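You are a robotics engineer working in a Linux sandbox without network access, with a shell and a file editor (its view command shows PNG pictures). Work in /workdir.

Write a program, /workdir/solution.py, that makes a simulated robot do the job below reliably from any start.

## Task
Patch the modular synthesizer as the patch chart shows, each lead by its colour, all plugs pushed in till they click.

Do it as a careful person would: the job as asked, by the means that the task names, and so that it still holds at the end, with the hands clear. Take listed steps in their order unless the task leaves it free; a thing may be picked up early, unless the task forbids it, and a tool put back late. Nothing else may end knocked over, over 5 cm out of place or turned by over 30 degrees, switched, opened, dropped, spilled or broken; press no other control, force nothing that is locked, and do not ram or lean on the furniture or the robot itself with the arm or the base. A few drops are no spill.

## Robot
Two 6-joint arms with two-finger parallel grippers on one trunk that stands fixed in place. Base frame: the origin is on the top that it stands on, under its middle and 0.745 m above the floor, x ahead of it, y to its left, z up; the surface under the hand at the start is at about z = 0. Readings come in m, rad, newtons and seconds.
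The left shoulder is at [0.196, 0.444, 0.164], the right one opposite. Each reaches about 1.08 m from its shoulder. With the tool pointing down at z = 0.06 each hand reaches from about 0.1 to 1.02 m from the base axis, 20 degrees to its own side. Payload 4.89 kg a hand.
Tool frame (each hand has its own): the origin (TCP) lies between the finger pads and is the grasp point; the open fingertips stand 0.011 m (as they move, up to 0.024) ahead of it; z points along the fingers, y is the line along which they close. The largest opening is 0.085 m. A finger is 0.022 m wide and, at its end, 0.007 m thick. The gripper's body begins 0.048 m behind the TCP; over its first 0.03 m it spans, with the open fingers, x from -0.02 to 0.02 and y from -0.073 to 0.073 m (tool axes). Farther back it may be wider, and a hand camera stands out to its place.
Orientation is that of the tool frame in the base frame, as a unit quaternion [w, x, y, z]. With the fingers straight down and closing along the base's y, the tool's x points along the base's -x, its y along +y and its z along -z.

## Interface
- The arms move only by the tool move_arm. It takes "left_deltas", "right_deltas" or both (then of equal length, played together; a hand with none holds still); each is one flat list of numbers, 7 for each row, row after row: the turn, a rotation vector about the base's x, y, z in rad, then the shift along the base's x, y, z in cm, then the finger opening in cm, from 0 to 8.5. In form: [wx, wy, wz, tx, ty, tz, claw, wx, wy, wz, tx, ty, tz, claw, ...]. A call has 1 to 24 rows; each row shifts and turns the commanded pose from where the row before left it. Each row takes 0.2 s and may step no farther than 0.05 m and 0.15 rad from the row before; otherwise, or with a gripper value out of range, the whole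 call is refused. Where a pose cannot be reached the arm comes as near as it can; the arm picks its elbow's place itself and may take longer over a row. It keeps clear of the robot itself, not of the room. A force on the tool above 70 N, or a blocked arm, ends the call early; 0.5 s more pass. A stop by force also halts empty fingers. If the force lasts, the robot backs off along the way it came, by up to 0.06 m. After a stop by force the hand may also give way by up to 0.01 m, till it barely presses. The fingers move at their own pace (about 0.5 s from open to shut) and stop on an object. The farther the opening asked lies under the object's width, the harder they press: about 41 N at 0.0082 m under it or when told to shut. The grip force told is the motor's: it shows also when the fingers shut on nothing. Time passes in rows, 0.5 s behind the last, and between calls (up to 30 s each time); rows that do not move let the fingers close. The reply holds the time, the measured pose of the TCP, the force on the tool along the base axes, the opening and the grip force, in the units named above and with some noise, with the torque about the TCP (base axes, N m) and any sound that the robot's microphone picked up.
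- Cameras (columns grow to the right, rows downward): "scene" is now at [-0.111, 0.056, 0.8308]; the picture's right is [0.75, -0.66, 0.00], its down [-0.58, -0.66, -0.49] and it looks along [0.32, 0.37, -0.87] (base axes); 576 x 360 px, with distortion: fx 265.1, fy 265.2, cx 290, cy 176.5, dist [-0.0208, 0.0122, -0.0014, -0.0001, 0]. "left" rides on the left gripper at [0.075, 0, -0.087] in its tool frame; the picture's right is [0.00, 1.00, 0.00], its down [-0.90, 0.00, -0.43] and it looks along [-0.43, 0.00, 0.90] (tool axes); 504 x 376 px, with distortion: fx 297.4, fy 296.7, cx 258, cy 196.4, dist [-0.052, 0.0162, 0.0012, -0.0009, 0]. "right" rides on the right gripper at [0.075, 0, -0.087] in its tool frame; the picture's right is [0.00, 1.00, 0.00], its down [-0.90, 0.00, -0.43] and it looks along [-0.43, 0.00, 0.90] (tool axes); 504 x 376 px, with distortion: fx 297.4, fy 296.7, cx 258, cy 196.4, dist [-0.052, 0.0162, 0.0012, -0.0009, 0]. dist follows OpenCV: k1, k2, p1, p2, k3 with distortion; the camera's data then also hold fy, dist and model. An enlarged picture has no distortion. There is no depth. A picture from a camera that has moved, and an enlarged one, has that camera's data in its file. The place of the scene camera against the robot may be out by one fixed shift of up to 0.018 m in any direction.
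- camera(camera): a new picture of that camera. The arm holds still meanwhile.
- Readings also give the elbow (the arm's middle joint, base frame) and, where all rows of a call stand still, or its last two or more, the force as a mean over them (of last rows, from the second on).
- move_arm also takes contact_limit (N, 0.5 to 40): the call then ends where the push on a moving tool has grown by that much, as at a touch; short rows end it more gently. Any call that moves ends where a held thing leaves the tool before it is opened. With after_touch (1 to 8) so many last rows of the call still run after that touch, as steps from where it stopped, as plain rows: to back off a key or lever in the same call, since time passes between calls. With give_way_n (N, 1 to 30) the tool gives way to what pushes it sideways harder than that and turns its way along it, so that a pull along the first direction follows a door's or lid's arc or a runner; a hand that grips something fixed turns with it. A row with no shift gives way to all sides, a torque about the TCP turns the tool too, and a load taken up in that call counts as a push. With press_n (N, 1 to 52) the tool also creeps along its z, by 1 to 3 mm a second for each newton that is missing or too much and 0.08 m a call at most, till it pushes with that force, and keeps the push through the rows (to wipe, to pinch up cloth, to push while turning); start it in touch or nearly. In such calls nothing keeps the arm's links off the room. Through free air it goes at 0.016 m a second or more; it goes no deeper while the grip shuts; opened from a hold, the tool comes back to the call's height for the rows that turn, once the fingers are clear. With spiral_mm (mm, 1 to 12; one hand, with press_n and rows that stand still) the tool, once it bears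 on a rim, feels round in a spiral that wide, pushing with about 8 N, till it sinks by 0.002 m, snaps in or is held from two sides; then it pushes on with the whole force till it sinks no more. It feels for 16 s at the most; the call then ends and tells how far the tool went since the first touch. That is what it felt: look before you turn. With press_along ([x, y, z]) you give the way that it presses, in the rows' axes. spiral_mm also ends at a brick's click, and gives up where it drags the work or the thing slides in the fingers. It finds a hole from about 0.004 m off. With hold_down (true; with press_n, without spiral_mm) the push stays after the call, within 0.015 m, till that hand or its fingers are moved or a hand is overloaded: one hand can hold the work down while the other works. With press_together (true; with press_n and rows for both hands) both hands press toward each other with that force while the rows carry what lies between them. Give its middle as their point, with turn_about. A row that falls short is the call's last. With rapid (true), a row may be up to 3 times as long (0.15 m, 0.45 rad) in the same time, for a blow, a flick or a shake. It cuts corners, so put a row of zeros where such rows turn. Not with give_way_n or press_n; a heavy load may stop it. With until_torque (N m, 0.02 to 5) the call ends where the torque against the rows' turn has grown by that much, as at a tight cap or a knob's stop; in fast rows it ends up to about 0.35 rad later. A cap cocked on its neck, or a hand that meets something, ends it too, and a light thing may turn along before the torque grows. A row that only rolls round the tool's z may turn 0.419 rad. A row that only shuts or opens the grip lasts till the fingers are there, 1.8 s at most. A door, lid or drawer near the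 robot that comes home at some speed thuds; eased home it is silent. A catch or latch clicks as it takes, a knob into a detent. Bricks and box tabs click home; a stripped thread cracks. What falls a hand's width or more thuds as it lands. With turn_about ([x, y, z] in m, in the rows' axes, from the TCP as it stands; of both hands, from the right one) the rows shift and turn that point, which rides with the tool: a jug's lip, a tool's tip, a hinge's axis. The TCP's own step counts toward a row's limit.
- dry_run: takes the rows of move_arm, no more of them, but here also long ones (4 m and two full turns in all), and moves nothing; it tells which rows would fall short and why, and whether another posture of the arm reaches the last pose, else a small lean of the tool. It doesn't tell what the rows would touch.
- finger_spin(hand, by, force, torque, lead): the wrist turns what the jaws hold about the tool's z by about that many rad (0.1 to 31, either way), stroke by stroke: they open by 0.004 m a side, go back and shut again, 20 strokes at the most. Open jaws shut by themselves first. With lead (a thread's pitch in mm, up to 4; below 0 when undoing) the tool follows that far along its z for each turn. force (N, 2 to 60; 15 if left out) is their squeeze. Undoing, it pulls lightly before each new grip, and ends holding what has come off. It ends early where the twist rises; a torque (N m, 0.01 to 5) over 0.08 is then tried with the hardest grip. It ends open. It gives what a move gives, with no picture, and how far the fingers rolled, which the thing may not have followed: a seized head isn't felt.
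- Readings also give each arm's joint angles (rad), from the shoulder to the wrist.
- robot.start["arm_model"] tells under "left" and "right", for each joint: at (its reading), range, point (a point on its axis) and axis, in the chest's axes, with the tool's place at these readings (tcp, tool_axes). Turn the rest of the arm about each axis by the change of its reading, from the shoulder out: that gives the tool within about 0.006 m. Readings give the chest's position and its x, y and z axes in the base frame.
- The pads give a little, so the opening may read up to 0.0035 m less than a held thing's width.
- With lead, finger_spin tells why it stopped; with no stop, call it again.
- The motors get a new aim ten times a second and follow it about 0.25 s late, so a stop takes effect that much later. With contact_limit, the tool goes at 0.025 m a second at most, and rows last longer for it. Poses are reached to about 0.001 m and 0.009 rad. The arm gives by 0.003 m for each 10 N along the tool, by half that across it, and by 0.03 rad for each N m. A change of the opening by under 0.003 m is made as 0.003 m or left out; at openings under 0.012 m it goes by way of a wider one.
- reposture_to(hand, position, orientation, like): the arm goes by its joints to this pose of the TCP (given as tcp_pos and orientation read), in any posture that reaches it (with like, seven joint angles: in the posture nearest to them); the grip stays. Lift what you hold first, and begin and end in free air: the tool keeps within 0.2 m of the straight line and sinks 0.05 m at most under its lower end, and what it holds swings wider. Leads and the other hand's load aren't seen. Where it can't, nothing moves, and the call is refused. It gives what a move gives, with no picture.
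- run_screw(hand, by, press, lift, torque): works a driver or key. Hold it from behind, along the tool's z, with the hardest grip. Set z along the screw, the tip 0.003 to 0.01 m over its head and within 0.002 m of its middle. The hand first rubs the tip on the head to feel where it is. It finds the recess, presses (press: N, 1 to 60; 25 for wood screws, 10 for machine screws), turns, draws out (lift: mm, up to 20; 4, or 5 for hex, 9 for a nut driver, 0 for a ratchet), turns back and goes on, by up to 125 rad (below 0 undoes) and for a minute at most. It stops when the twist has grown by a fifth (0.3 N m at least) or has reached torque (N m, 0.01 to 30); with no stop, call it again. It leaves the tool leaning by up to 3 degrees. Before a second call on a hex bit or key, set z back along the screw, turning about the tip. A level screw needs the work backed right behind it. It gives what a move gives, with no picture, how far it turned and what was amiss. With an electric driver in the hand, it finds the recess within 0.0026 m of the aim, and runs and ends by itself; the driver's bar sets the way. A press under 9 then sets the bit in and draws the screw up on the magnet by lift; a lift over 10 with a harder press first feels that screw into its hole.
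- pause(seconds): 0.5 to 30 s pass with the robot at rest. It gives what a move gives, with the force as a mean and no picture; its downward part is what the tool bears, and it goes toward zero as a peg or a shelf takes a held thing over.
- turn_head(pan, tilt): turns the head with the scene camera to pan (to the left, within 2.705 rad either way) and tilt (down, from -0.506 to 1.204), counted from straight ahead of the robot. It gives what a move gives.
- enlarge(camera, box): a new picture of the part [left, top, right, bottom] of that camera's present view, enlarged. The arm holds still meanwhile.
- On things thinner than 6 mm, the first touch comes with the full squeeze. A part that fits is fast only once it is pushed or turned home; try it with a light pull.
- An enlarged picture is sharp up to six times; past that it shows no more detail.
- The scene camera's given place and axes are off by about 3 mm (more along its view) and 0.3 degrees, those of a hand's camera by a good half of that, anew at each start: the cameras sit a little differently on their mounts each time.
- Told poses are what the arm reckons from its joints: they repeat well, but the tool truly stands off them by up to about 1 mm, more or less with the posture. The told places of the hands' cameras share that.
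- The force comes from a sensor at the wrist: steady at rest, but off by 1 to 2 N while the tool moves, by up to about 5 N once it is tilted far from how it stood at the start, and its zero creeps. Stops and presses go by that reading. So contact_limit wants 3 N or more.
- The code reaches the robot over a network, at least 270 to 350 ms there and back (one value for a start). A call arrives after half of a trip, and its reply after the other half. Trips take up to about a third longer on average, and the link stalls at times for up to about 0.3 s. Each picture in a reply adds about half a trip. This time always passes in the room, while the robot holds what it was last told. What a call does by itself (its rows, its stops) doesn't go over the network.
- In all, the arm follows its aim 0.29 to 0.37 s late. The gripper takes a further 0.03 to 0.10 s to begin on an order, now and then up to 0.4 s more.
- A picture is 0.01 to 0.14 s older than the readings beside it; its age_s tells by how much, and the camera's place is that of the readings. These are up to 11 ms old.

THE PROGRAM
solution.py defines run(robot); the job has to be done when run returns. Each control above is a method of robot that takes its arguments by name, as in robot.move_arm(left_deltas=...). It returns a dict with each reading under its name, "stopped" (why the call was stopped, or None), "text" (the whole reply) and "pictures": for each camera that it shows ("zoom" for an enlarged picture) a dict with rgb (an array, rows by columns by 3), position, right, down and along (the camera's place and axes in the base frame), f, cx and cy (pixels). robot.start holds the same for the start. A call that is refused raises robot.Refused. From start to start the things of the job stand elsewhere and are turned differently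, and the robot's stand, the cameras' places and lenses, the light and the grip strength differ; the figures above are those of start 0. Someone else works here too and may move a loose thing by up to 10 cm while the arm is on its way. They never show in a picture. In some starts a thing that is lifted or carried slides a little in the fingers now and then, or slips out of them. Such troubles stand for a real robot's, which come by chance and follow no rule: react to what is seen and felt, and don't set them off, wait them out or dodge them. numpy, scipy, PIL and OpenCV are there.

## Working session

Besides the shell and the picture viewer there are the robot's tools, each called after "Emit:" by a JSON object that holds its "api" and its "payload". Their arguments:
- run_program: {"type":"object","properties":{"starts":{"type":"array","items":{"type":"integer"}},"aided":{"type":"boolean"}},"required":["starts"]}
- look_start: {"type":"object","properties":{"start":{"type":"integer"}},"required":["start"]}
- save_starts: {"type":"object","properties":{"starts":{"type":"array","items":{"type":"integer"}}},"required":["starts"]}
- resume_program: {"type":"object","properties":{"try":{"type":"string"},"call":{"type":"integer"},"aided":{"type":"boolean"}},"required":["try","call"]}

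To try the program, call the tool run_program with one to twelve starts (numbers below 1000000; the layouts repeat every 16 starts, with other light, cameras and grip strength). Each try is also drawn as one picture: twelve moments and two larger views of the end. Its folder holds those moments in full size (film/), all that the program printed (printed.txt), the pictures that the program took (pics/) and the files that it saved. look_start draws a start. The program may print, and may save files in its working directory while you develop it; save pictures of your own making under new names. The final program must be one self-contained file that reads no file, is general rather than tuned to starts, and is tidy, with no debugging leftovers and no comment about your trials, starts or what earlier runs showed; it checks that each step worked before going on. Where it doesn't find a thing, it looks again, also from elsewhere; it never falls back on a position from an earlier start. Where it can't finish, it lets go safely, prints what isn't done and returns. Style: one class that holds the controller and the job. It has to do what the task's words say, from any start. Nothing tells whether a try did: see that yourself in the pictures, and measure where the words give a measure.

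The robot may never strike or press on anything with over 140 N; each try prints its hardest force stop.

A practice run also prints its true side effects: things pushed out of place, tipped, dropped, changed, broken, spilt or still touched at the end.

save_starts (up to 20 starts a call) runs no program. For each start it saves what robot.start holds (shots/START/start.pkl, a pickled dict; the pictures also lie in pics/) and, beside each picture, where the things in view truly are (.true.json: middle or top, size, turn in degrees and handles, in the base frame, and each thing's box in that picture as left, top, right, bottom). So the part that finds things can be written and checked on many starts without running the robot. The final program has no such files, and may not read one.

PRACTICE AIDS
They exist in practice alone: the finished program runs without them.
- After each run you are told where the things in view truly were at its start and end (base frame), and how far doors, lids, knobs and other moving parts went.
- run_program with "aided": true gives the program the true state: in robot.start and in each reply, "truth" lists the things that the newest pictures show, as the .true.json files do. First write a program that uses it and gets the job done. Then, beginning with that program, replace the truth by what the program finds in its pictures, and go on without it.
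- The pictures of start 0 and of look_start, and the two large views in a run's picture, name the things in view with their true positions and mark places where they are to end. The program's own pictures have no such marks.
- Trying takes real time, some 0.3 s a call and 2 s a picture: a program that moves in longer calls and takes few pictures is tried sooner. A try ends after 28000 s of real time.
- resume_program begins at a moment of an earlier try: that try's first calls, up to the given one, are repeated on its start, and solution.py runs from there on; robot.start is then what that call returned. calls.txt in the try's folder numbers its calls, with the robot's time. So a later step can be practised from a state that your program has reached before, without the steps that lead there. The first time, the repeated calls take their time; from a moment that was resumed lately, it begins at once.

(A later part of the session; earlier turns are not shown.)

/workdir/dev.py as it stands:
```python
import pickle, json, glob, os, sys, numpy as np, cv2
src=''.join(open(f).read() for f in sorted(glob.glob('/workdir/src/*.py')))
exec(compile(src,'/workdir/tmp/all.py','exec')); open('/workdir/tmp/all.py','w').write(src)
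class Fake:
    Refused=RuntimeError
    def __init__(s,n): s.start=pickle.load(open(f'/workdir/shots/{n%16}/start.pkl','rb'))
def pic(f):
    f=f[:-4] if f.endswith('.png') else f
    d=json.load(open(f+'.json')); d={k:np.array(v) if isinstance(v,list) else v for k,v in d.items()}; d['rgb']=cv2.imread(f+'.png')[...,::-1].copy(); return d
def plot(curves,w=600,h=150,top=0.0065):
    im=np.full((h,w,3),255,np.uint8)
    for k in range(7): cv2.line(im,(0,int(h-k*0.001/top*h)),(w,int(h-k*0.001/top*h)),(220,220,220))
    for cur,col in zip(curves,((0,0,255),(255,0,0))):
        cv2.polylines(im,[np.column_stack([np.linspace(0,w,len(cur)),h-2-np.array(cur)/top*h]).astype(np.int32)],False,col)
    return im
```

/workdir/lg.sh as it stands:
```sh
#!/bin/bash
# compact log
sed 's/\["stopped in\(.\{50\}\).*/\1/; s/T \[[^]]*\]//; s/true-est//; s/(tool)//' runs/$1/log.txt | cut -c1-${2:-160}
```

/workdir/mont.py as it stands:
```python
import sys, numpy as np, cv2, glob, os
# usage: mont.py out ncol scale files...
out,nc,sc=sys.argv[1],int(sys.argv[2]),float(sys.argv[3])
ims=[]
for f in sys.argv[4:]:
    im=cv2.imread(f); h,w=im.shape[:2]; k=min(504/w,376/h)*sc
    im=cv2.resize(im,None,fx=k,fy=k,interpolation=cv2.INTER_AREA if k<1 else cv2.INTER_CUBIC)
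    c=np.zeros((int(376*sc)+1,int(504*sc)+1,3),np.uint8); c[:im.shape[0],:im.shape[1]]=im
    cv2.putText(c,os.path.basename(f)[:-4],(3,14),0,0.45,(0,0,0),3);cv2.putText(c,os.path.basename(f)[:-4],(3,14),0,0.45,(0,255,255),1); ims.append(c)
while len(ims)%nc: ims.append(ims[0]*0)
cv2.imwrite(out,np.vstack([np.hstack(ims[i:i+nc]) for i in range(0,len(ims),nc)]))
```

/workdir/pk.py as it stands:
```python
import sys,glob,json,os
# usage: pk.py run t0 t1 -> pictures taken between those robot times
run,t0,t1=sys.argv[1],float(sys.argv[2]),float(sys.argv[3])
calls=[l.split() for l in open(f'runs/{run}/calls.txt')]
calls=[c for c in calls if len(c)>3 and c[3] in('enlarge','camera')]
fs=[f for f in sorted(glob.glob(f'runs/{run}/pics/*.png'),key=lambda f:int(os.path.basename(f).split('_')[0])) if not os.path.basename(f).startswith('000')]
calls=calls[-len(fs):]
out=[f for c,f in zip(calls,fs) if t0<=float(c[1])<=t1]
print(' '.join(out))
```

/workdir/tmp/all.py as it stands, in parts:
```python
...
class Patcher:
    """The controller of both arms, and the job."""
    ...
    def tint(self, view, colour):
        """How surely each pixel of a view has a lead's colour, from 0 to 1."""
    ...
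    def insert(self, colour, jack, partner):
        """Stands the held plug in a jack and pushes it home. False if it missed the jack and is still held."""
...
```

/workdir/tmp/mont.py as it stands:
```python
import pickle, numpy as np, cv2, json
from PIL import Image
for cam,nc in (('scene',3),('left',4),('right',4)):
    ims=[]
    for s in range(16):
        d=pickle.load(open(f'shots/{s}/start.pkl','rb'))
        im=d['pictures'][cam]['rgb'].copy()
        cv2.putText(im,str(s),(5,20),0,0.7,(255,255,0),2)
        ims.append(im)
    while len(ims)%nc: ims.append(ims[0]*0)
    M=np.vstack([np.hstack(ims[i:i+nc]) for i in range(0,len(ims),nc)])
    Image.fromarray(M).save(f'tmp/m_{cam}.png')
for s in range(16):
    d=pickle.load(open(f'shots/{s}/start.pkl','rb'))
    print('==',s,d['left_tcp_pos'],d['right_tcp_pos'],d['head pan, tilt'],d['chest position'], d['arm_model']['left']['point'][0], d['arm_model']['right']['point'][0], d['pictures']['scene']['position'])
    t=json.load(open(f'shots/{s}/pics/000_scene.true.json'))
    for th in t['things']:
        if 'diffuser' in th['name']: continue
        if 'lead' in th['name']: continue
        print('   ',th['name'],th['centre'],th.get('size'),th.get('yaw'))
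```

View /workdir/tmp/m.png

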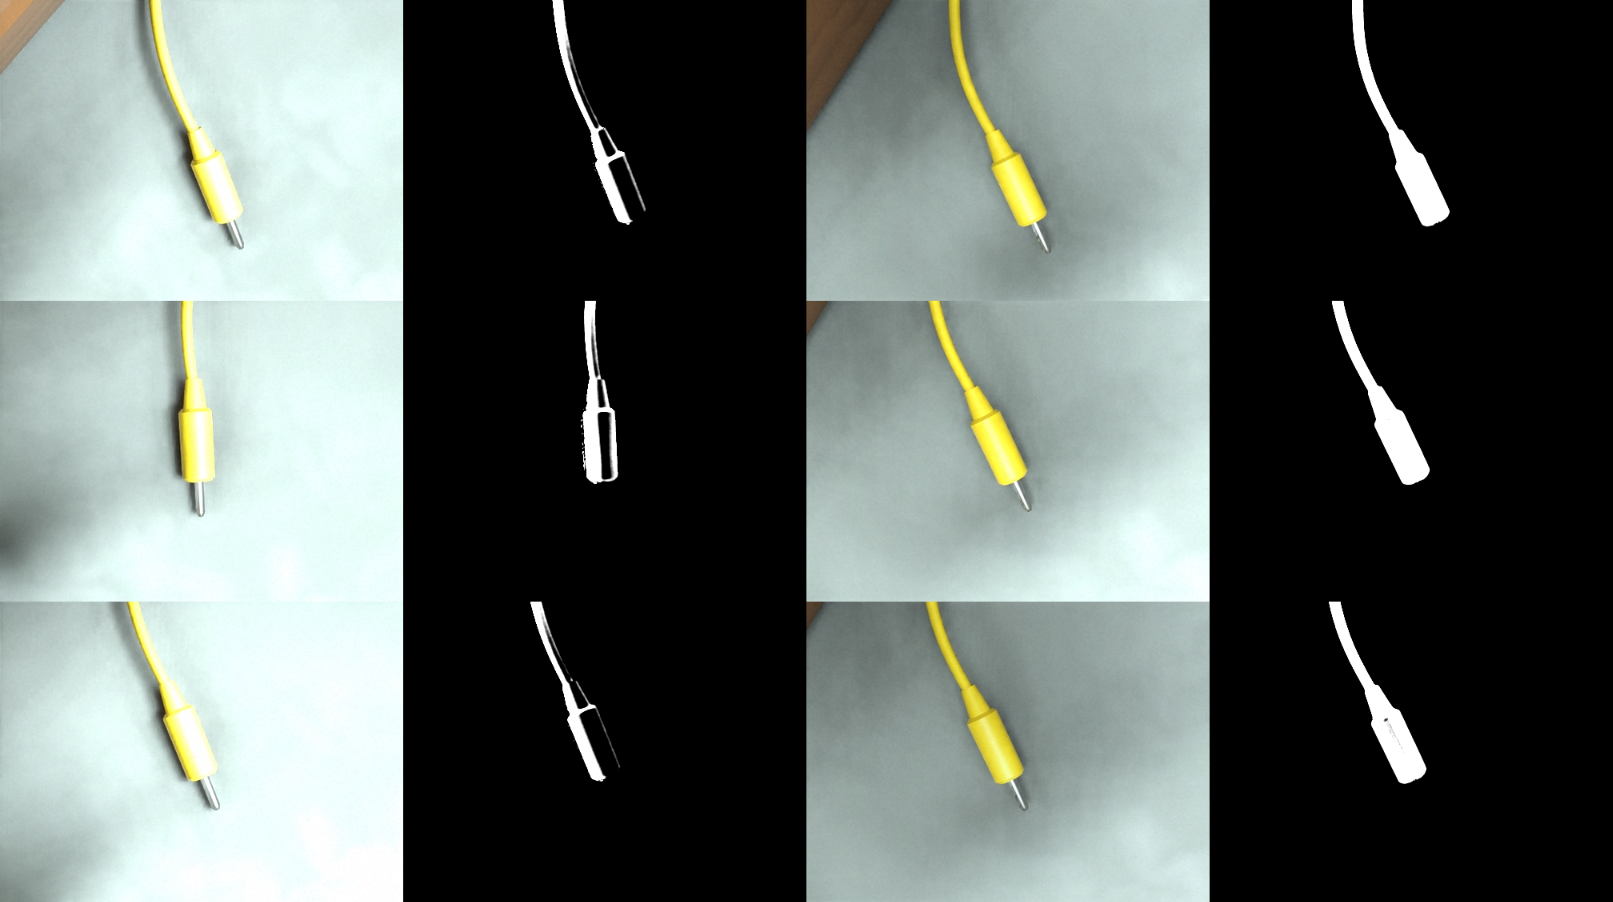

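```bash
cd /workdir && cat > tmp/t1.py <<'E'
import sys; sys.path.insert(0,'/workdir')
from dev import *
import pickle
c=Patcher(Fake(1)); c.__dict__.update(pickle.load(open('runs/022_start17/state319.pkl','rb')))
for k,row,c0 in ((375,235,245),(403,185,200),(388,160,222)):
    v=pic(f'runs/022_start17/pics/{k}_zoom.png'); t=c.tint(v,'yellow')
    print(k)
    for col in range(c0,c0+56,3):
        rgb=np.minimum(v['rgb'][row,col]/c.white*c.white.max()/255,1)
        print(col,v['rgb'][row,col],cv2.cvtColor(rgb[None,None].astype(np.float32),cv2.COLOR_RGB2HSV)[0,0].round(2),t[row,col].round(2))
E
python3 tmp/t1.py
```

```text
375
245 [91 96 91] [26.74  0.07  0.39] 0.0
248 [69 69 53] [41.46  0.28  0.3 ] 0.0
251 [206 192 106] [42.73  0.52  0.89] 0.82
254 [226 204  54] [46.37  0.78  0.97] 1.0
257 [255 255  83] [60.    0.67  1.  ] 1.0
260 [255 255 114] [60.    0.54  1.  ] 1.0
263 [255 255 151] [60.    0.39  1.  ] 1.0
266 [254 254 183] [59.12  0.27  1.  ] 1.0
269 [254 254 218] [58.14  0.13  1.  ] 0.0
272 [254 253 251] [300.     0.01   1.  ] 0.0
275 [255 255 255] [0. 0. 1.] 0.0
278 [254 255 255] [0. 0. 1.] 0.0
281 [255 255 255] [0. 0. 1.] 0.0
284 [252 252 245] [21.36  0.02  1.  ] 0.0
287 [254 255 228] [60.    0.09  1.  ] 0.0
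290 [255 254 203] [58.74  0.19  1.  ] 0.38
293 [250 255 210] [60.    0.16  1.  ] 0.27
296 [203 221 213] [41.26  0.02  0.87] 0.0
299 [201 220 212] [54.63  0.02  0.86] 0.0
403
200 [202 222 217] [151.78   0.     0.87] 0.0
203 [192 211 207] [209.41   0.     0.83] 0.0
206 [176 193 187] [62.26  0.01  0.76] 0.0
209 [146 158 152] [34.09  0.03  0.63] 0.0
212 [122 132 125] [42.69  0.04  0.52] 0.0
215 [79 84 76] [42.57  0.1   0.34] 0.0
218 [71 66 36] [42.71  0.53  0.31] 0.0
221 [192 175  65] [45.23  0.68  0.83] 1.0
224 [248 232  62] [52.8   0.75  1.  ] 1.0
227 [255 255  81] [60.    0.68  1.  ] 1.0
230 [255 255 124] [60.   0.5  1. ] 1.0
233 [253 251 158] [57.43  0.37  1.  ] 1.0
236 [255 255 199] [60.   0.2  1. ] 0.54
239 [255 255 233] [60.    0.07  1.  ] 0.0
242 [254 253 253] [300.     0.01   1.  ] 0.0
245 [255 255 254] [0. 0. 1.] 0.0
248 [253 255 254] [0. 0. 1.] 0.0
251 [252 251 251] [300.     0.02   1.  ] 0.0
254 [255 254 255] [300.   0.   1.] 0.0
388
222 [42 37 22] [36.98  0.51  0.18] 0.0
225 [169 155  79] [42.63  0.56  0.73] 0.52
228 [201 181  45] [46.46  0.79  0.86] 1.0
231 [251 233  55] [53.36  0.78  1.  ] 1.0
234 [255 255  77] [60.    0.69  1.  ] 1.0
237 [253 253 113] [59.14  0.55  1.  ] 1.0
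240 [255 255 149] [60.   0.4  1. ] 1.0
243 [255 255 187] [60.    0.25  1.  ] 0.92
246 [255 255 234] [60.    0.06  1.  ] 0.0
249 [255 254 255] [300.   0.   1.] 0.0
252 [255 255 252] [0. 0. 1.] 0.0
255 [255 255 227] [60.    0.09  1.  ] 0.0
258 [255 255 204] [60.    0.18  1.  ] 0.38
261 [255 255 185] [60.    0.26  1.  ] 1.0
264 [250 254 167] [59.29  0.33  1.  ] 1.0
267 [205 219 208] [31.84  0.05  0.88] 0.0
270 [198 215 211] [342.37   0.01   0.85] 0.0
273 [201 220 217] [251.5    0.01   0.87] 0.0
276 [196 217 212] [169.45   0.01   0.85] 0.0
```

```bash
cd /workdir && ./lg.sh 022_start19 | awk '/===== blue/{f=1} f' | head -70; python3 pk.py 022_start19 600 720
```

```text
[497] ===== blue 9
[497] call 293
[503] panel [285.8872 422.8442 151.7827] 16 16 0.133
[503] legend [1. 1. 1. 1.]
[509] spotted []
[512] spotted [(0.93, [0.103, 0.11, 0.006]), (0.79, [0.151, 0.132, 0.006])]
[518] measured 1.0 [0.1028 0.1083 0.0065] [ 0.4671 -0.8841 -0.0116] ('', [0.3, -1.0, -0.6], 'tilt', 90, 89)
[527] pick [90. -5.] 0.0035 True 1.0 [ 0.0814 -0.1715 -0.0551]
[534] gripped [0.0991 0.1205 0.0269] F [-0.3, -0.6, -0.3]  gap 0.0121 38.3 []
[540] vise [0.34 0.17 0.24] [ 0.     -0.9888  0.1494]
[545] held -0.3 0.6735 ('', [0.5, 0.1, 0.2], 'tilt', 99, 99)
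[551] vise [0.3402 0.1415 0.2443] F [-3.4, -4.4, 2.0]  gap 0.0035 32.4 []
[557] in vise 0.9697 [ 1.2608  0.2022 -0.6044] [ 0.1223  2.42   -0.    ] ('', [0.1, -1.3, -0.8], 'tilt', 99, 101)
[560] regripped [0.3393 0.2053 0.2414] F [-2.4, 0.5, -2.7]  gap 0.0121 38.3 []
[563] held -0.0 0.9376 ('', [-0.6, 0.0, 1.3], 'tilt', 99, 101)
[594] side -6.0
[594] panel [285.8345 424.0364 151.0207] 10 10 0.1241
[596] held -0.5 0.857 ('', [-0.7, 0.5, 1.0], 'tilt', 2, 0)
[598] hover [0.2972 0.3294 0.055 ] ('', [-0.2, 0.6, -1.0], 'tilt', 2, 0)
[601] entered [0.3054 0.3285 0.0968] F [0.9, -0.5, 4.5]  gap 0.0117 37.4 []
[603] pressed 20 {} [0.3055 0.3285 0.0901] F [-2.7, -2.0, 12.6]  gap 0.0117 38.1 ['heard: snap']
[606] pressed 25 {} [0.3056 0.3285 0.0899] F [-6.0, -2.4, 27.1]  gap 0.0117 37.6 []
[608] pressed 4 {} [0.3052 0.3287 0.0899] F [-0.3, -2.5, 3.0]  gap 0.0117 37.4 []
[613] ===== blue 4
[613] call 357
[620] panel [285.759  423.0001 152.2471] 15 15 0.1014
[620] legend [1. 1. 1. 1.]
[625] spotted [(0.96, [0.334, 0.115, 0.006])]
[631] measured 1.0 [0.3345 0.1142 0.0054] [-0.2571 -0.9578 -0.1282] ('', [-0.4, -0.8, 0.2], 'tilt', 84, 83)
[635] pick [82.  0.] 0.0046 True 1.0 [-0.2143  0.7608 -0.0166]
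[641] TROUBLE the fingers do not get round the blue plug
[649] ===== blue 4
[649] call 382
[651] panel [285.7954 423.0353 151.745 ] 15 15 0.1078
[651] legend [1. 1. 1. 1.]
[656] spotted [(0.91, [0.334, 0.113, 0.006]), (0.57, [0.362, 0.289, 0.061])]
[662] measured 1.0 [0.3345 0.1143 0.0061] [-0.2589 -0.9573 -0.1287] ('', [-0.3, -0.8, -0.5], 'tilt', 84, 83)
[668] pick [82.  0.] 0.006 True 1.0 [-0.0238  0.0432 -0.0454]
[673] TROUBLE the fingers do not get round the blue plug
[682] ===== blue 4
[682] call 406
[683] panel [285.4952 422.6818 151.7433] 15 15 0.0849
[683] legend [1. 1. 1. 1.]
[688] spotted [(0.96, [0.334, 0.115, 0.006]), (0.55, [0.337, 0.299, 0.061])]
[694] measured 1.0 [0.3345 0.1143 0.0058] [-0.2559 -0.9585 -0.1255] ('', [-0.3, -0.8, -0.2], 'tilt', 84, 83)
[700] pick [82.  0.] 0.006 True 1.0 [ 0.1931  0.1058 -0.0357]
[705] TROUBLE the fingers do not get round the blue plug
[714] ===== blue 4
[714] call 430
[716] panel [285.666  423.3745 151.2423] 15 15 0.0837
[716] legend [1. 1. 1. 1.]
[720] spotted [(0.86, [0.335, 0.115, 0.006]), (0.59, [0.358, 0.289, 0.061])]
[727] measured 1.0 [0.3346 0.1141 0.0056] [-0.2551 -0.9585 -0.127 ] ('', [-0.4, -0.6, 0.0], 'tilt', 84, 83)
[732] pick [82.  0.] 0.0046 True 1.0 [-0.082   0.4972 -0.0325]
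[738] TROUBLE the fingers do not get round the blue plug
runs/022_start19/pics/408_zoom.png runs/022_start19/pics/409_zoom.png runs/022_start19/pics/413_zoom.png runs/022_start19/pics/416_zoom.png runs/022_start19/pics/419_zoom.png runs/022_start19/pics/422_zoom.png runs/022_start19/pics/425_zoom.png runs/022_start19/pics/426_scene.png runs/022_start19/pics/433_zoom.png runs/022_start19/pics/434_zoom.png runs/022_start19/pics/437_zoom.png runs/022_start19/pics/440_zoom.png runs/022_start19/pics/443_zoom.png runs/022_start19/pics/446_zoom.png runs/022_start19/pics/449_zoom.png runs/022_start19/pics/450_scene.png runs/022_start19/pics/457_zoom.png runs/022_start19/pics/458_zoom.png runs/022_start19/pics/461_zoom.png runs/022_start19/pics/464_zoom.png runs/022_start19/pics/467_zoom.png runs/022_start19/pics/470_zoom.png runs/022_start19/pics/473_zoom.png runs/022_start19/pics/474_scene.png runs/022_start19/pics/481_zoom.png runs/022_start19/pics/482_zoom.png
```

```bash
cd /workdir && ./lg.sh 022_start26 | awk '/===== blue 4/{f=1} f' | head -14;  ./lg.sh 022_start31 | grep -B6 -A12 TROUBLE | head -60; T=$(grep TROUBLE runs/022_start26/log.txt | head -1 | tr -d '[]' | cut -d' ' -f1);  T2=$(grep TROUBLE runs/022_start31/log.txt | head -1 | tr -d '[]' | cut -d' ' -f1); python3 mont.py tmp/m.png 4 0.8 runs/022_start19/pics/{413,416,422,425}_zoom.png $(python3 pk.py 022_start26 $((T-22)) $((T+1)) | tr ' ' '\n' | grep zoom | tail -4) $(python3 pk.py 022_start31 $((T2-22)) $((T2+1)) | tr ' ' '\n' | grep zoom | tail -4)
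```

```text
[603] ===== blue 4
[603] call 343
[610] panel [263.6332 485.5205   1.7338] 14 15 0.0821
[610] legend [1. 1. 1. 1.]
[614] spotted [(0.89, [0.271, 0.193, 0.006])]
[620] measured 1.0 [0.2714 0.1903 0.0061] [ 0.5966 -0.8025 -0.0115] ('', [1.1, -0.1, -0.2], 'tilt', 90, 89)
[626] pick [90.  0.] 0.0046 True 1.0 [-0.2549  0.153  -0.0264]
[632] TROUBLE the fingers do not get round the blue plug
[642] ===== blue 4
[642] call 367
[644] panel [263.5613 485.4328   0.44  ] 13 15 0.1161
[644] legend [1. 1. 1. 1.]
[649] spotted [(0.73, [0.273, 0.193, 0.006])]
[655] measured 1.0 [0.2709 0.1913 0.0066] [ 0.5973 -0.802  -0.0047] ('', [1.7, -1.2, -0.6], 'tilt', 90, 90)
[608] call 351
[614] panel [306.3284 400.4661  79.8833] 15 15 0.116
[614] legend [1. 1. 1. 1.]
[619] spotted [(0.72, [0.35, 0.164, 0.006])]
[625] measured 1.0 [0.3511 0.1617 0.0069] [ 0.8055 -0.5682 -0.1683] ('', [0.7, 0.1, -0.8], 'tilt', 80, 80)
[631] pick [82.  0.] 0.006 True 1.0 [ 0.5729 -0.5121 -0.0161]
[637] TROUBLE the fingers do not get round the blue plug
[648] ===== blue 4
[648] call 376
[650] panel [306.2289 400.658   79.4168] 15 15 0.0995
[650] legend [1. 1. 1. 1.]
[655] spotted [(0.82, [0.352, 0.162, 0.006])]
[661] measured 1.0 [0.3519 0.1625 0.0073] [ 0.8206 -0.5516 -0.1493] ('', [1.1, -0.6, -1.9], 'tilt', 81, 81)
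[669] pick [82.  0.] 0.008 True 1.0 [ 0.5369 -1.0487 -0.0218]
[674] TROUBLE the fingers do not get round the blue plug
[686] ===== blue 4
[686] call 401
[688] panel [306.3021 400.5956  79.6479] 15 15 0.0903
[688] legend [1. 1. 1. 1.]
[692] spotted [(0.69, [0.349, 0.165, 0.006])]
[699] measured 1.0 [0.3527 0.1628 0.0075] [ 0.8274 -0.5421 -0.1467] ('', [1.4, -0.7, -2.1], 'tilt', 82, 82)
[707] pick [90.  0.] 0.006 True 1.0 [ 0.7768 -0.9016 -0.0086]
[714] gripped [0.3457 0.1674 0.0274] F [0.3, -0.4, 0.3]  gap 0.0115 40.3 []
[721] vise [0.34 0.29 0.21] [ 0.     -0.9394  0.3429]
[725] held -0.3 0.4381 ('', [-0.9, 0.1, 1.5], 'tilt', 111, 110)
[731] vise [0.3398 0.2639 0.2201] F [-0.4, -2.6, 2.1]  gap 0.0036 36.2 []
[737] in vise 0.9692 [ 0.4089  0.4834 -0.0082] [0.2111 1.4791 0.    ] ('', [0.4, 0.2, -0.6], 'tilt', 111, 112)
```

View /workdir/tmp/m.png

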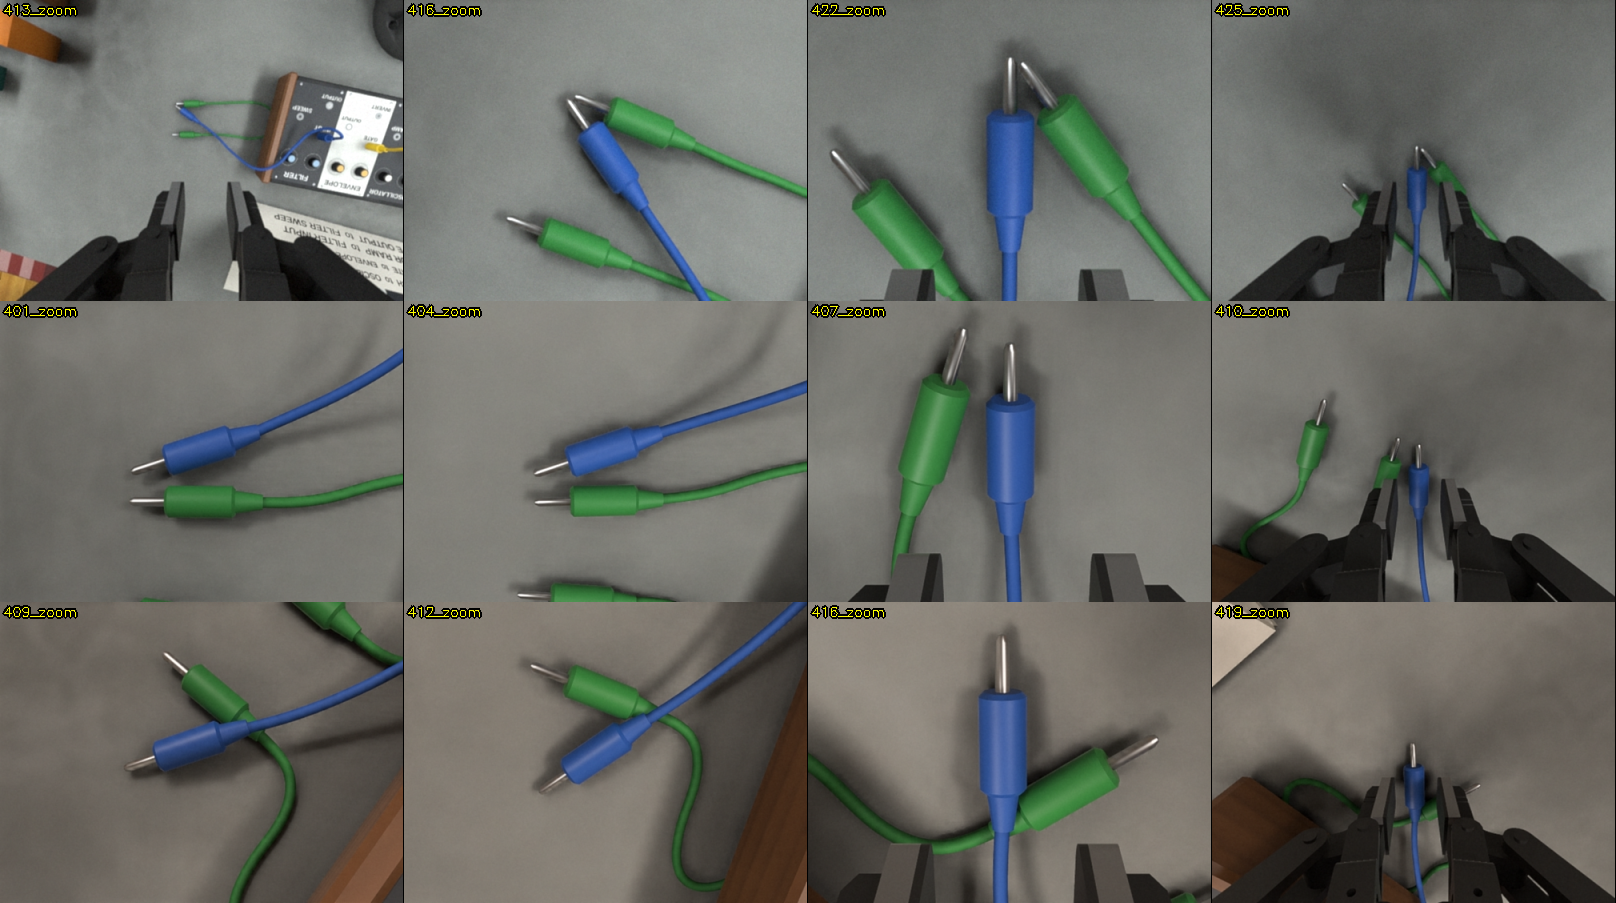

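```bash
cd /workdir && ./lg.sh 022_start28 200 | awk '/===== blue/{f=1} f' | head -90
```

```text
[480] ===== blue 9
[480] call 280
[486] panel [265.6276 420.1083 292.6614] 16 16 0.0815
[486] legend [1. 1. 1. 1.]
[491] spotted [(0.94, [0.25, 0.142, 0.006]), (0.95, [0.198, 0.144, 0.006])]
[497] measured 1.0 [0.1985 0.1429 0.0048] [-0.0299 -0.9995 -0.0139] ('', [1.1, 0.1, 1.1], 'tilt', 90, 89)
[504] pick [90.  0.] 0.0035 True 1.0 [ 0.6045  0.6483 -0.0234]
[511] gripped [0.1997 0.156  0.0256] F [-0.5, 0.5, 0.6]  gap 0.0119 42.7 []
[517] vise [0.36 0.17 0.24] [ 0.     -0.9888  0.1494]
[522] held -0.7 0.8796 ('', [-0.1, 0.6, -1.7], 'tilt', 99, 99)
[528] vise [0.3604 0.1416 0.2446] F [0.3, -2.4, -0.5]  gap 0.0035 37.9 []
[536] in vise 0.9992 [ 0.1835 -0.3201 -0.6262] [ 0.2593  0.4541 -0.    ] ('', [-0.8, -1.3, -0.1], 'tilt', 100, 99)
[539] regripped [0.3595 0.2052 0.2388] F [-1.1, 0.3, -1.7]  gap 0.0119 42.7 []
[542] held -0.1 0.8261 ('', [0.4, -0.3, 1.1], 'tilt', 100, 99)
[573] side -6.0
[573] panel [264.9712 423.8565 376.3337] 0 5 4.6109
[573] panel [266.8281 417.8051 212.3103] 0 10 7.0476
[573] TROUBLE the synthesizer is no longer where it was
[602] ===== blue 9
[602] call 343
[604] panel [271.8642 415.0022 280.8698] 0 12 5.681
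[604] legend [1. 1. 1. 1.]
[607] synth 0.9004 [0.2867 0.4177 0.4189]
[607] panel [286.4121 417.2256 420.9714] 16 16 0.077
[623] panel [286.58   417.0842 420.8562   0.9537  -0.3602  -3.3723   0.5517   0.597    1.9964] 30 30 0.0762
[627] spotted [(0.85, [0.327, 0.135, 0.006]), (0.74, [0.25, 0.146, 0.006])]
[633] measured 1.0 [0.3273 0.1357 0.0057] [-0.5738 -0.8172 -0.0541] ('', [0.4, 0.3, 0.7], 'tilt', 87, 87)
[638] pick [90.  0.] 0.0046 True 1.0 [ 0.1008  0.5375 -0.011 ]
[645] gripped [0.3343 0.1462 0.0273] F [-1.0, 0.5, 4.2]  gap 0.0119 42.1 []
[650] vise [0.42 0.17 0.21] [ 0.     -0.9394  0.3429]
[655] held 1.7 0.873 ('', [1.8, 0.3, 0.6], 'tilt', 111, 110)
[660] vise [0.4194 0.1419 0.2206] F [0.3, -3.5, -3.7]  gap 0.0035 38.3 []
[667] in vise 1.0 [-0.3089 -0.417  -0.8646] [-0.1572  0.4255  0.    ] ('', [-0.6, -0.5, 0.2], 'tilt', 111, 110)
[670] regripped [0.4199 0.2031 0.2041] F [-0.1, 0.7, -1.6]  gap 0.0119 42.4 []
[673] held 0.5 0.6627 ('', [0.4, -0.3, 0.4], 'tilt', 111, 110)
[688] refused -0.0149 [ 0.2841  0.2122  1.7906  1.5666  1.5392 -3.0739]
[688] refused -0.0149 [ 0.2841  0.2122  1.7906  1.5666  1.5392 -3.0739]
[688] refused -0.0149 [ 0.2841  0.2122  1.7906  1.5666  1.5392 -3.0739]
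[688] refused -0.0149 [ 0.2841  0.2122  1.7906  1.5666  1.5392 -3.0739]
[705] side -12.0
[705] panel [286.6077 417.4652 423.2034] 9 11 0.2114
[707] held -0.7 0.9106 ('', [-0.4, 0.3, 0.1], 'tilt', 0, 0)
[709] hover [0.323  0.3294 0.055 ] ('', [-1.0, 0.6, 0.0], 'tilt', 0, 0)
[712] entered [0.3294 0.3283 0.0965] F [0.5, -3.4, 4.6]  gap 0.0119 42.7 []
[715] pressed 20 {} [0.3296 0.3281 0.089 ] F [0.6, -3.5, 11.5]  gap 0.0119 42.3 ['heard: snap']
[717] pressed 25 {} [0.3297 0.3279 0.0888] F [-1.6, -1.9, 25.1]  gap 0.0119 42.9 []
[720] pressed 4 {} [0.3296 0.3279 0.0888] F [0.0, -1.3, 5.9]  gap 0.0119 43.2 []
[725] ===== blue 4
[725] call 423
[731] panel [286.3939 417.5209 421.3802] 15 15 0.0396
[731] legend [1. 1. 1. 1.]
[736] spotted [(0.73, [0.382, 0.239, 0.006])]
[743] measured 0.8125 [0.3791 0.2424 0.0058] [-0.2117 -0.9773  0.0014] ('', [-0.4, -0.1, 0.2], 'tilt', 90, 90)
[748] pick [106.  -5.] 0.0005 False 0.8979 [-0.072   0.2017  0.0045]
[756] gripped [0.3832 0.2482 0.0287] F [-0.4, 0.1, 1.1]  gap 0.0116 42.8 []
[761] vise [0.32 0.32 0.24] [-0.2559 -0.9551  0.1494]
[766] held -1.5 0.7153 ('', [-1.4, 0.7, 0.6], 'tilt', 101, 99)
[772] vise [0.3132 0.2941 0.2437] F [0.6, -4.1, -1.2]  gap 0.0035 37.8 []
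[779] in vise 0.9061 [ 2.776  -0.0748 -1.6198] [ 1.3623  4.6922 -0.    ] ('', [-0.7, -2.2, -2.1], 'tilt', 100, 103)
[782] regripped [0.328  0.3573 0.24  ] F [-1.5, 0.5, -0.4]  gap 0.0116 42.7 []
[786] held -0.0 0.8692 ('', [-1.3, -0.4, 3.7], 'tilt', 100, 103)
[797] side -18.0
[797] panel [286.9823 417.1869 423.5837] 5 7 0.1965
[799] held -3.3 0.2992 ('', [-2.1, -0.7, 2.3], 'tilt', 3, 0)
[799] TROUBLE the blue plug is not in the fingers as it should be
[817] ===== blue 4
[817] call 478
[819] panel [286.2374 417.0589 421.0423] 15 15 0.1104
[819] legend [1. 1. 1. 1.]
[824] spotted []
[827] spotted [(0.55, [0.382, 0.295, 0.061])]
[834] measured 0.6964 [0.3982 0.2768 0.0527] [-0.9788  0.0617 -0.1955] ('', [0.0, 0.8, 0.1], 'tilt', 79, 79)
[837] spotted [(0.69, [0.415, 0.274, 0.006]), (0.57, [0.322, 0.334, 0.061])]
[843] measured 0.7812 [0.398  0.2772 0.0539] [-0.9805  0.0588 -0.1876] ('', [0.2, 0.5, -0.9], 'tilt', 79, 79)
[848] pick [ 74. -30.] 0.0046 True 0.6715 [ 0.6186 -0.6759  0.0249]
[856] gripped [0.4138 0.2647 0.0739] F [0.8, -4.1, 1.6]  gap 0.0041 10.3 []
[856] TROUBLE the fingers missed the blue plug
[864] ===== blue 4
[864] call 515
[866] panel [286.2699 417.2464 420.9663] 15 15 0.0519
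[866] legend [1. 1. 1. 1.]
[871] spotted [(0.73, [0.4, 0.292, 0.006]), (0.52, [0.382, 0.291, 0.061])]
[878] measured 0.6904 [0.3999 0.2753 0.0437] [-0.9515  0.0823  0.2963] ('', [0.6, 0.6, -0.4], 'tilt', 107, 107)
[884] measured 0.7978 [0.4003 0.2753 0.0434] [-0.9457  0.0722  0.317 ] ('', [0.3, 0.4, 0.1], 'tilt', 107, 108)
[889] pick [ 74. -45.] 0.0046 False 0.75 [ 0.1712 -1.3537  0.0488]
[897] gripped [0.4214 0.2573 0.0504] F [3.1, -6.1, 2.0]  gap 0.0108 43.0 []
[904] vise [0.34 0.29 0.24] [ 0.     -0.9888  0.1494]
[909] held 11.7 0.2141 ('', [-30.2, -4.2, 59.1], 'tilt', 46, 99)
[909] TROUBLE the blue plug is not in the fingers as it should be
```

```bash
cd /workdir && python3 mont.py tmp/m.png 4 0.8 $(python3 pk.py 022_start28 733 845 | tr ' ' '\n' | grep zoom | head -20); cat > tmp/stats.py <<'E'
import re,sys,glob,numpy as np
np.set_printoptions(precision=2,suppress=True,linewidth=200)
H=[];V=[];S=[];E=[]
for f in sorted(glob.glob(f'runs/{sys.argv[1]}_start*/log.txt')):
    L=open(f).read().split('\n'); axis=None; h=[];v=[]
    for k,l in enumerate(L):
        m=re.search(r"\] vise \[([^\]]*)\] \[([^\]]*)\]$",l)
        if m: axis=np.array(m[2].split(),float)
        t=re.search(r"true-est(?:\(tool\))?', \[([^\]]*)\], 'tilt', (\d+), (\d+)",l)
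        if t: e=np.array(t[1].split(','),float)
        if 'in vise' in l and t:
            x=np.array([0,0,1.])-axis*axis[2]; x/=np.linalg.norm(x); d=np.array(re.search(r"in vise \S+ \[([^\]]*)\]",l)[1].split(),float)
            v.append([e@x,e@np.cross(axis,x),e@axis,int(t[2])-int(t[3]),*d])
        if '] side' in l: side=np.radians(float(l.split()[-1]))
        if 'hover' in l and t:
            h.append([e@[np.cos(side),np.sin(side),0],e@[-np.sin(side),np.cos(side),0],e[2],int(t[2]),'spiral' in L[k+2]+L[k+3]])
        m=re.search(r"panel \[([^\]]*)\]",l)
        if m and len(m[1].split())==9: eye=np.array(m[1].split(),float)[3:]
    print(f[5:16],'vise',np.median(v,0),'hover',np.median(h,0)[:4],np.sum(h,0)[4],'eye',eye)
    H+=h;V+=v
H=np.array(H);V=np.array(V)
print('vise',np.median(V,0),V.std(0),len(V)); print('hover',np.median(H,0),H.std(0),len(H),H[:,4].sum())
print(H[H[:,4]>0])
E
python3 tmp/stats.py 022
```

```text
022_start16 vise [-0.61 -0.55  1.05 -1.    0.66  0.55 -0.26] hover [-0.42  0.29 -1.    0.5 ] 1.0 eye [ 0.8  -0.46 -0.59  0.21  0.62  3.07]
022_start17 vise [-0.59 -0.3   0.31  0.    0.93  0.02 -0.12] hover [ 0.   -0.27 -1.    1.  ] 1.0 eye [ 0.92  0.86  2.39 -1.33  1.31 -1.43]
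022_start18 vise [-1.   -0.6   0.22 -1.    0.97 -0.01 -0.16] hover [-0.65 -0.25 -1.    1.  ] 2.0 eye [-2.45 -0.26 -1.59  0.17 -1.22 -2.78]
022_start19 vise [-0.53 -0.07  0.94 -2.5   0.83  0.15 -0.4 ] hover [-0.26  0.48 -1.    2.  ] 2.0 eye [ 0.04 -1.41 -1.19  1.07  0.53 -2.13]
022_start24 vise [-0.94  0.11  0.34  0.    0.64  0.35 -0.51] hover [-1.11  0.37 -1.    0.5 ] 2.0 eye [ 2.64  1.96  1.94 -1.77  1.49 -1.51]
022_start26 vise [-0.5  -0.53  0.68  0.   -0.39  0.27 -0.36] hover [-0.18  0.    0.    1.  ] 0.0 eye [-0.59  0.82  2.04 -1.45 -0.56  0.14]
022_start28 vise [-0.17  0.53  1.01 -1.   -0.26 -0.39 -0.78] hover [-0.73  0.38  0.    0.  ] 1.0 eye [ 0.95 -0.36 -3.37  0.55  0.6   2.  ]
022_start31 vise [-1.32 -0.89 -0.04  0.    0.98  0.55 -0.31] hover [-0.82  0.3  -1.    1.  ] 3.0 eye [ 1.34  1.42 -0.9  -0.99  1.27  0.55]
vise [-0.64 -0.34  0.54 -1.    0.66  0.24 -0.44] [0.61 0.48 0.54 1.19 0.78 0.35 0.54] 59
hover [-0.6  0.2 -1.   1.   0. ] [0.65 0.44 0.87 1.02 0.43] 50 12.0
[[-0.32  0.65 -1.    5.    1.  ]
 [ 0.    0.   -4.    0.    1.  ]
 [ 0.13  0.15 -4.    1.    1.  ]
 [-1.62 -0.18 -2.    2.    1.  ]
 [-0.38  0.44 -1.    2.    1.  ]
 [-1.24  0.55 -1.    3.    1.  ]
 [-1.94  0.96  0.    2.    1.  ]
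 [-1.51  0.38 -1.    3.    1.  ]
 [-0.63  0.1  -1.    2.    1.  ]
 [-1.48  0.68  0.    0.    1.  ]
 [-1.1   0.48 -1.    0.    1.  ]
 [ 0.04  0.31 -1.    2.    1.  ]]
```

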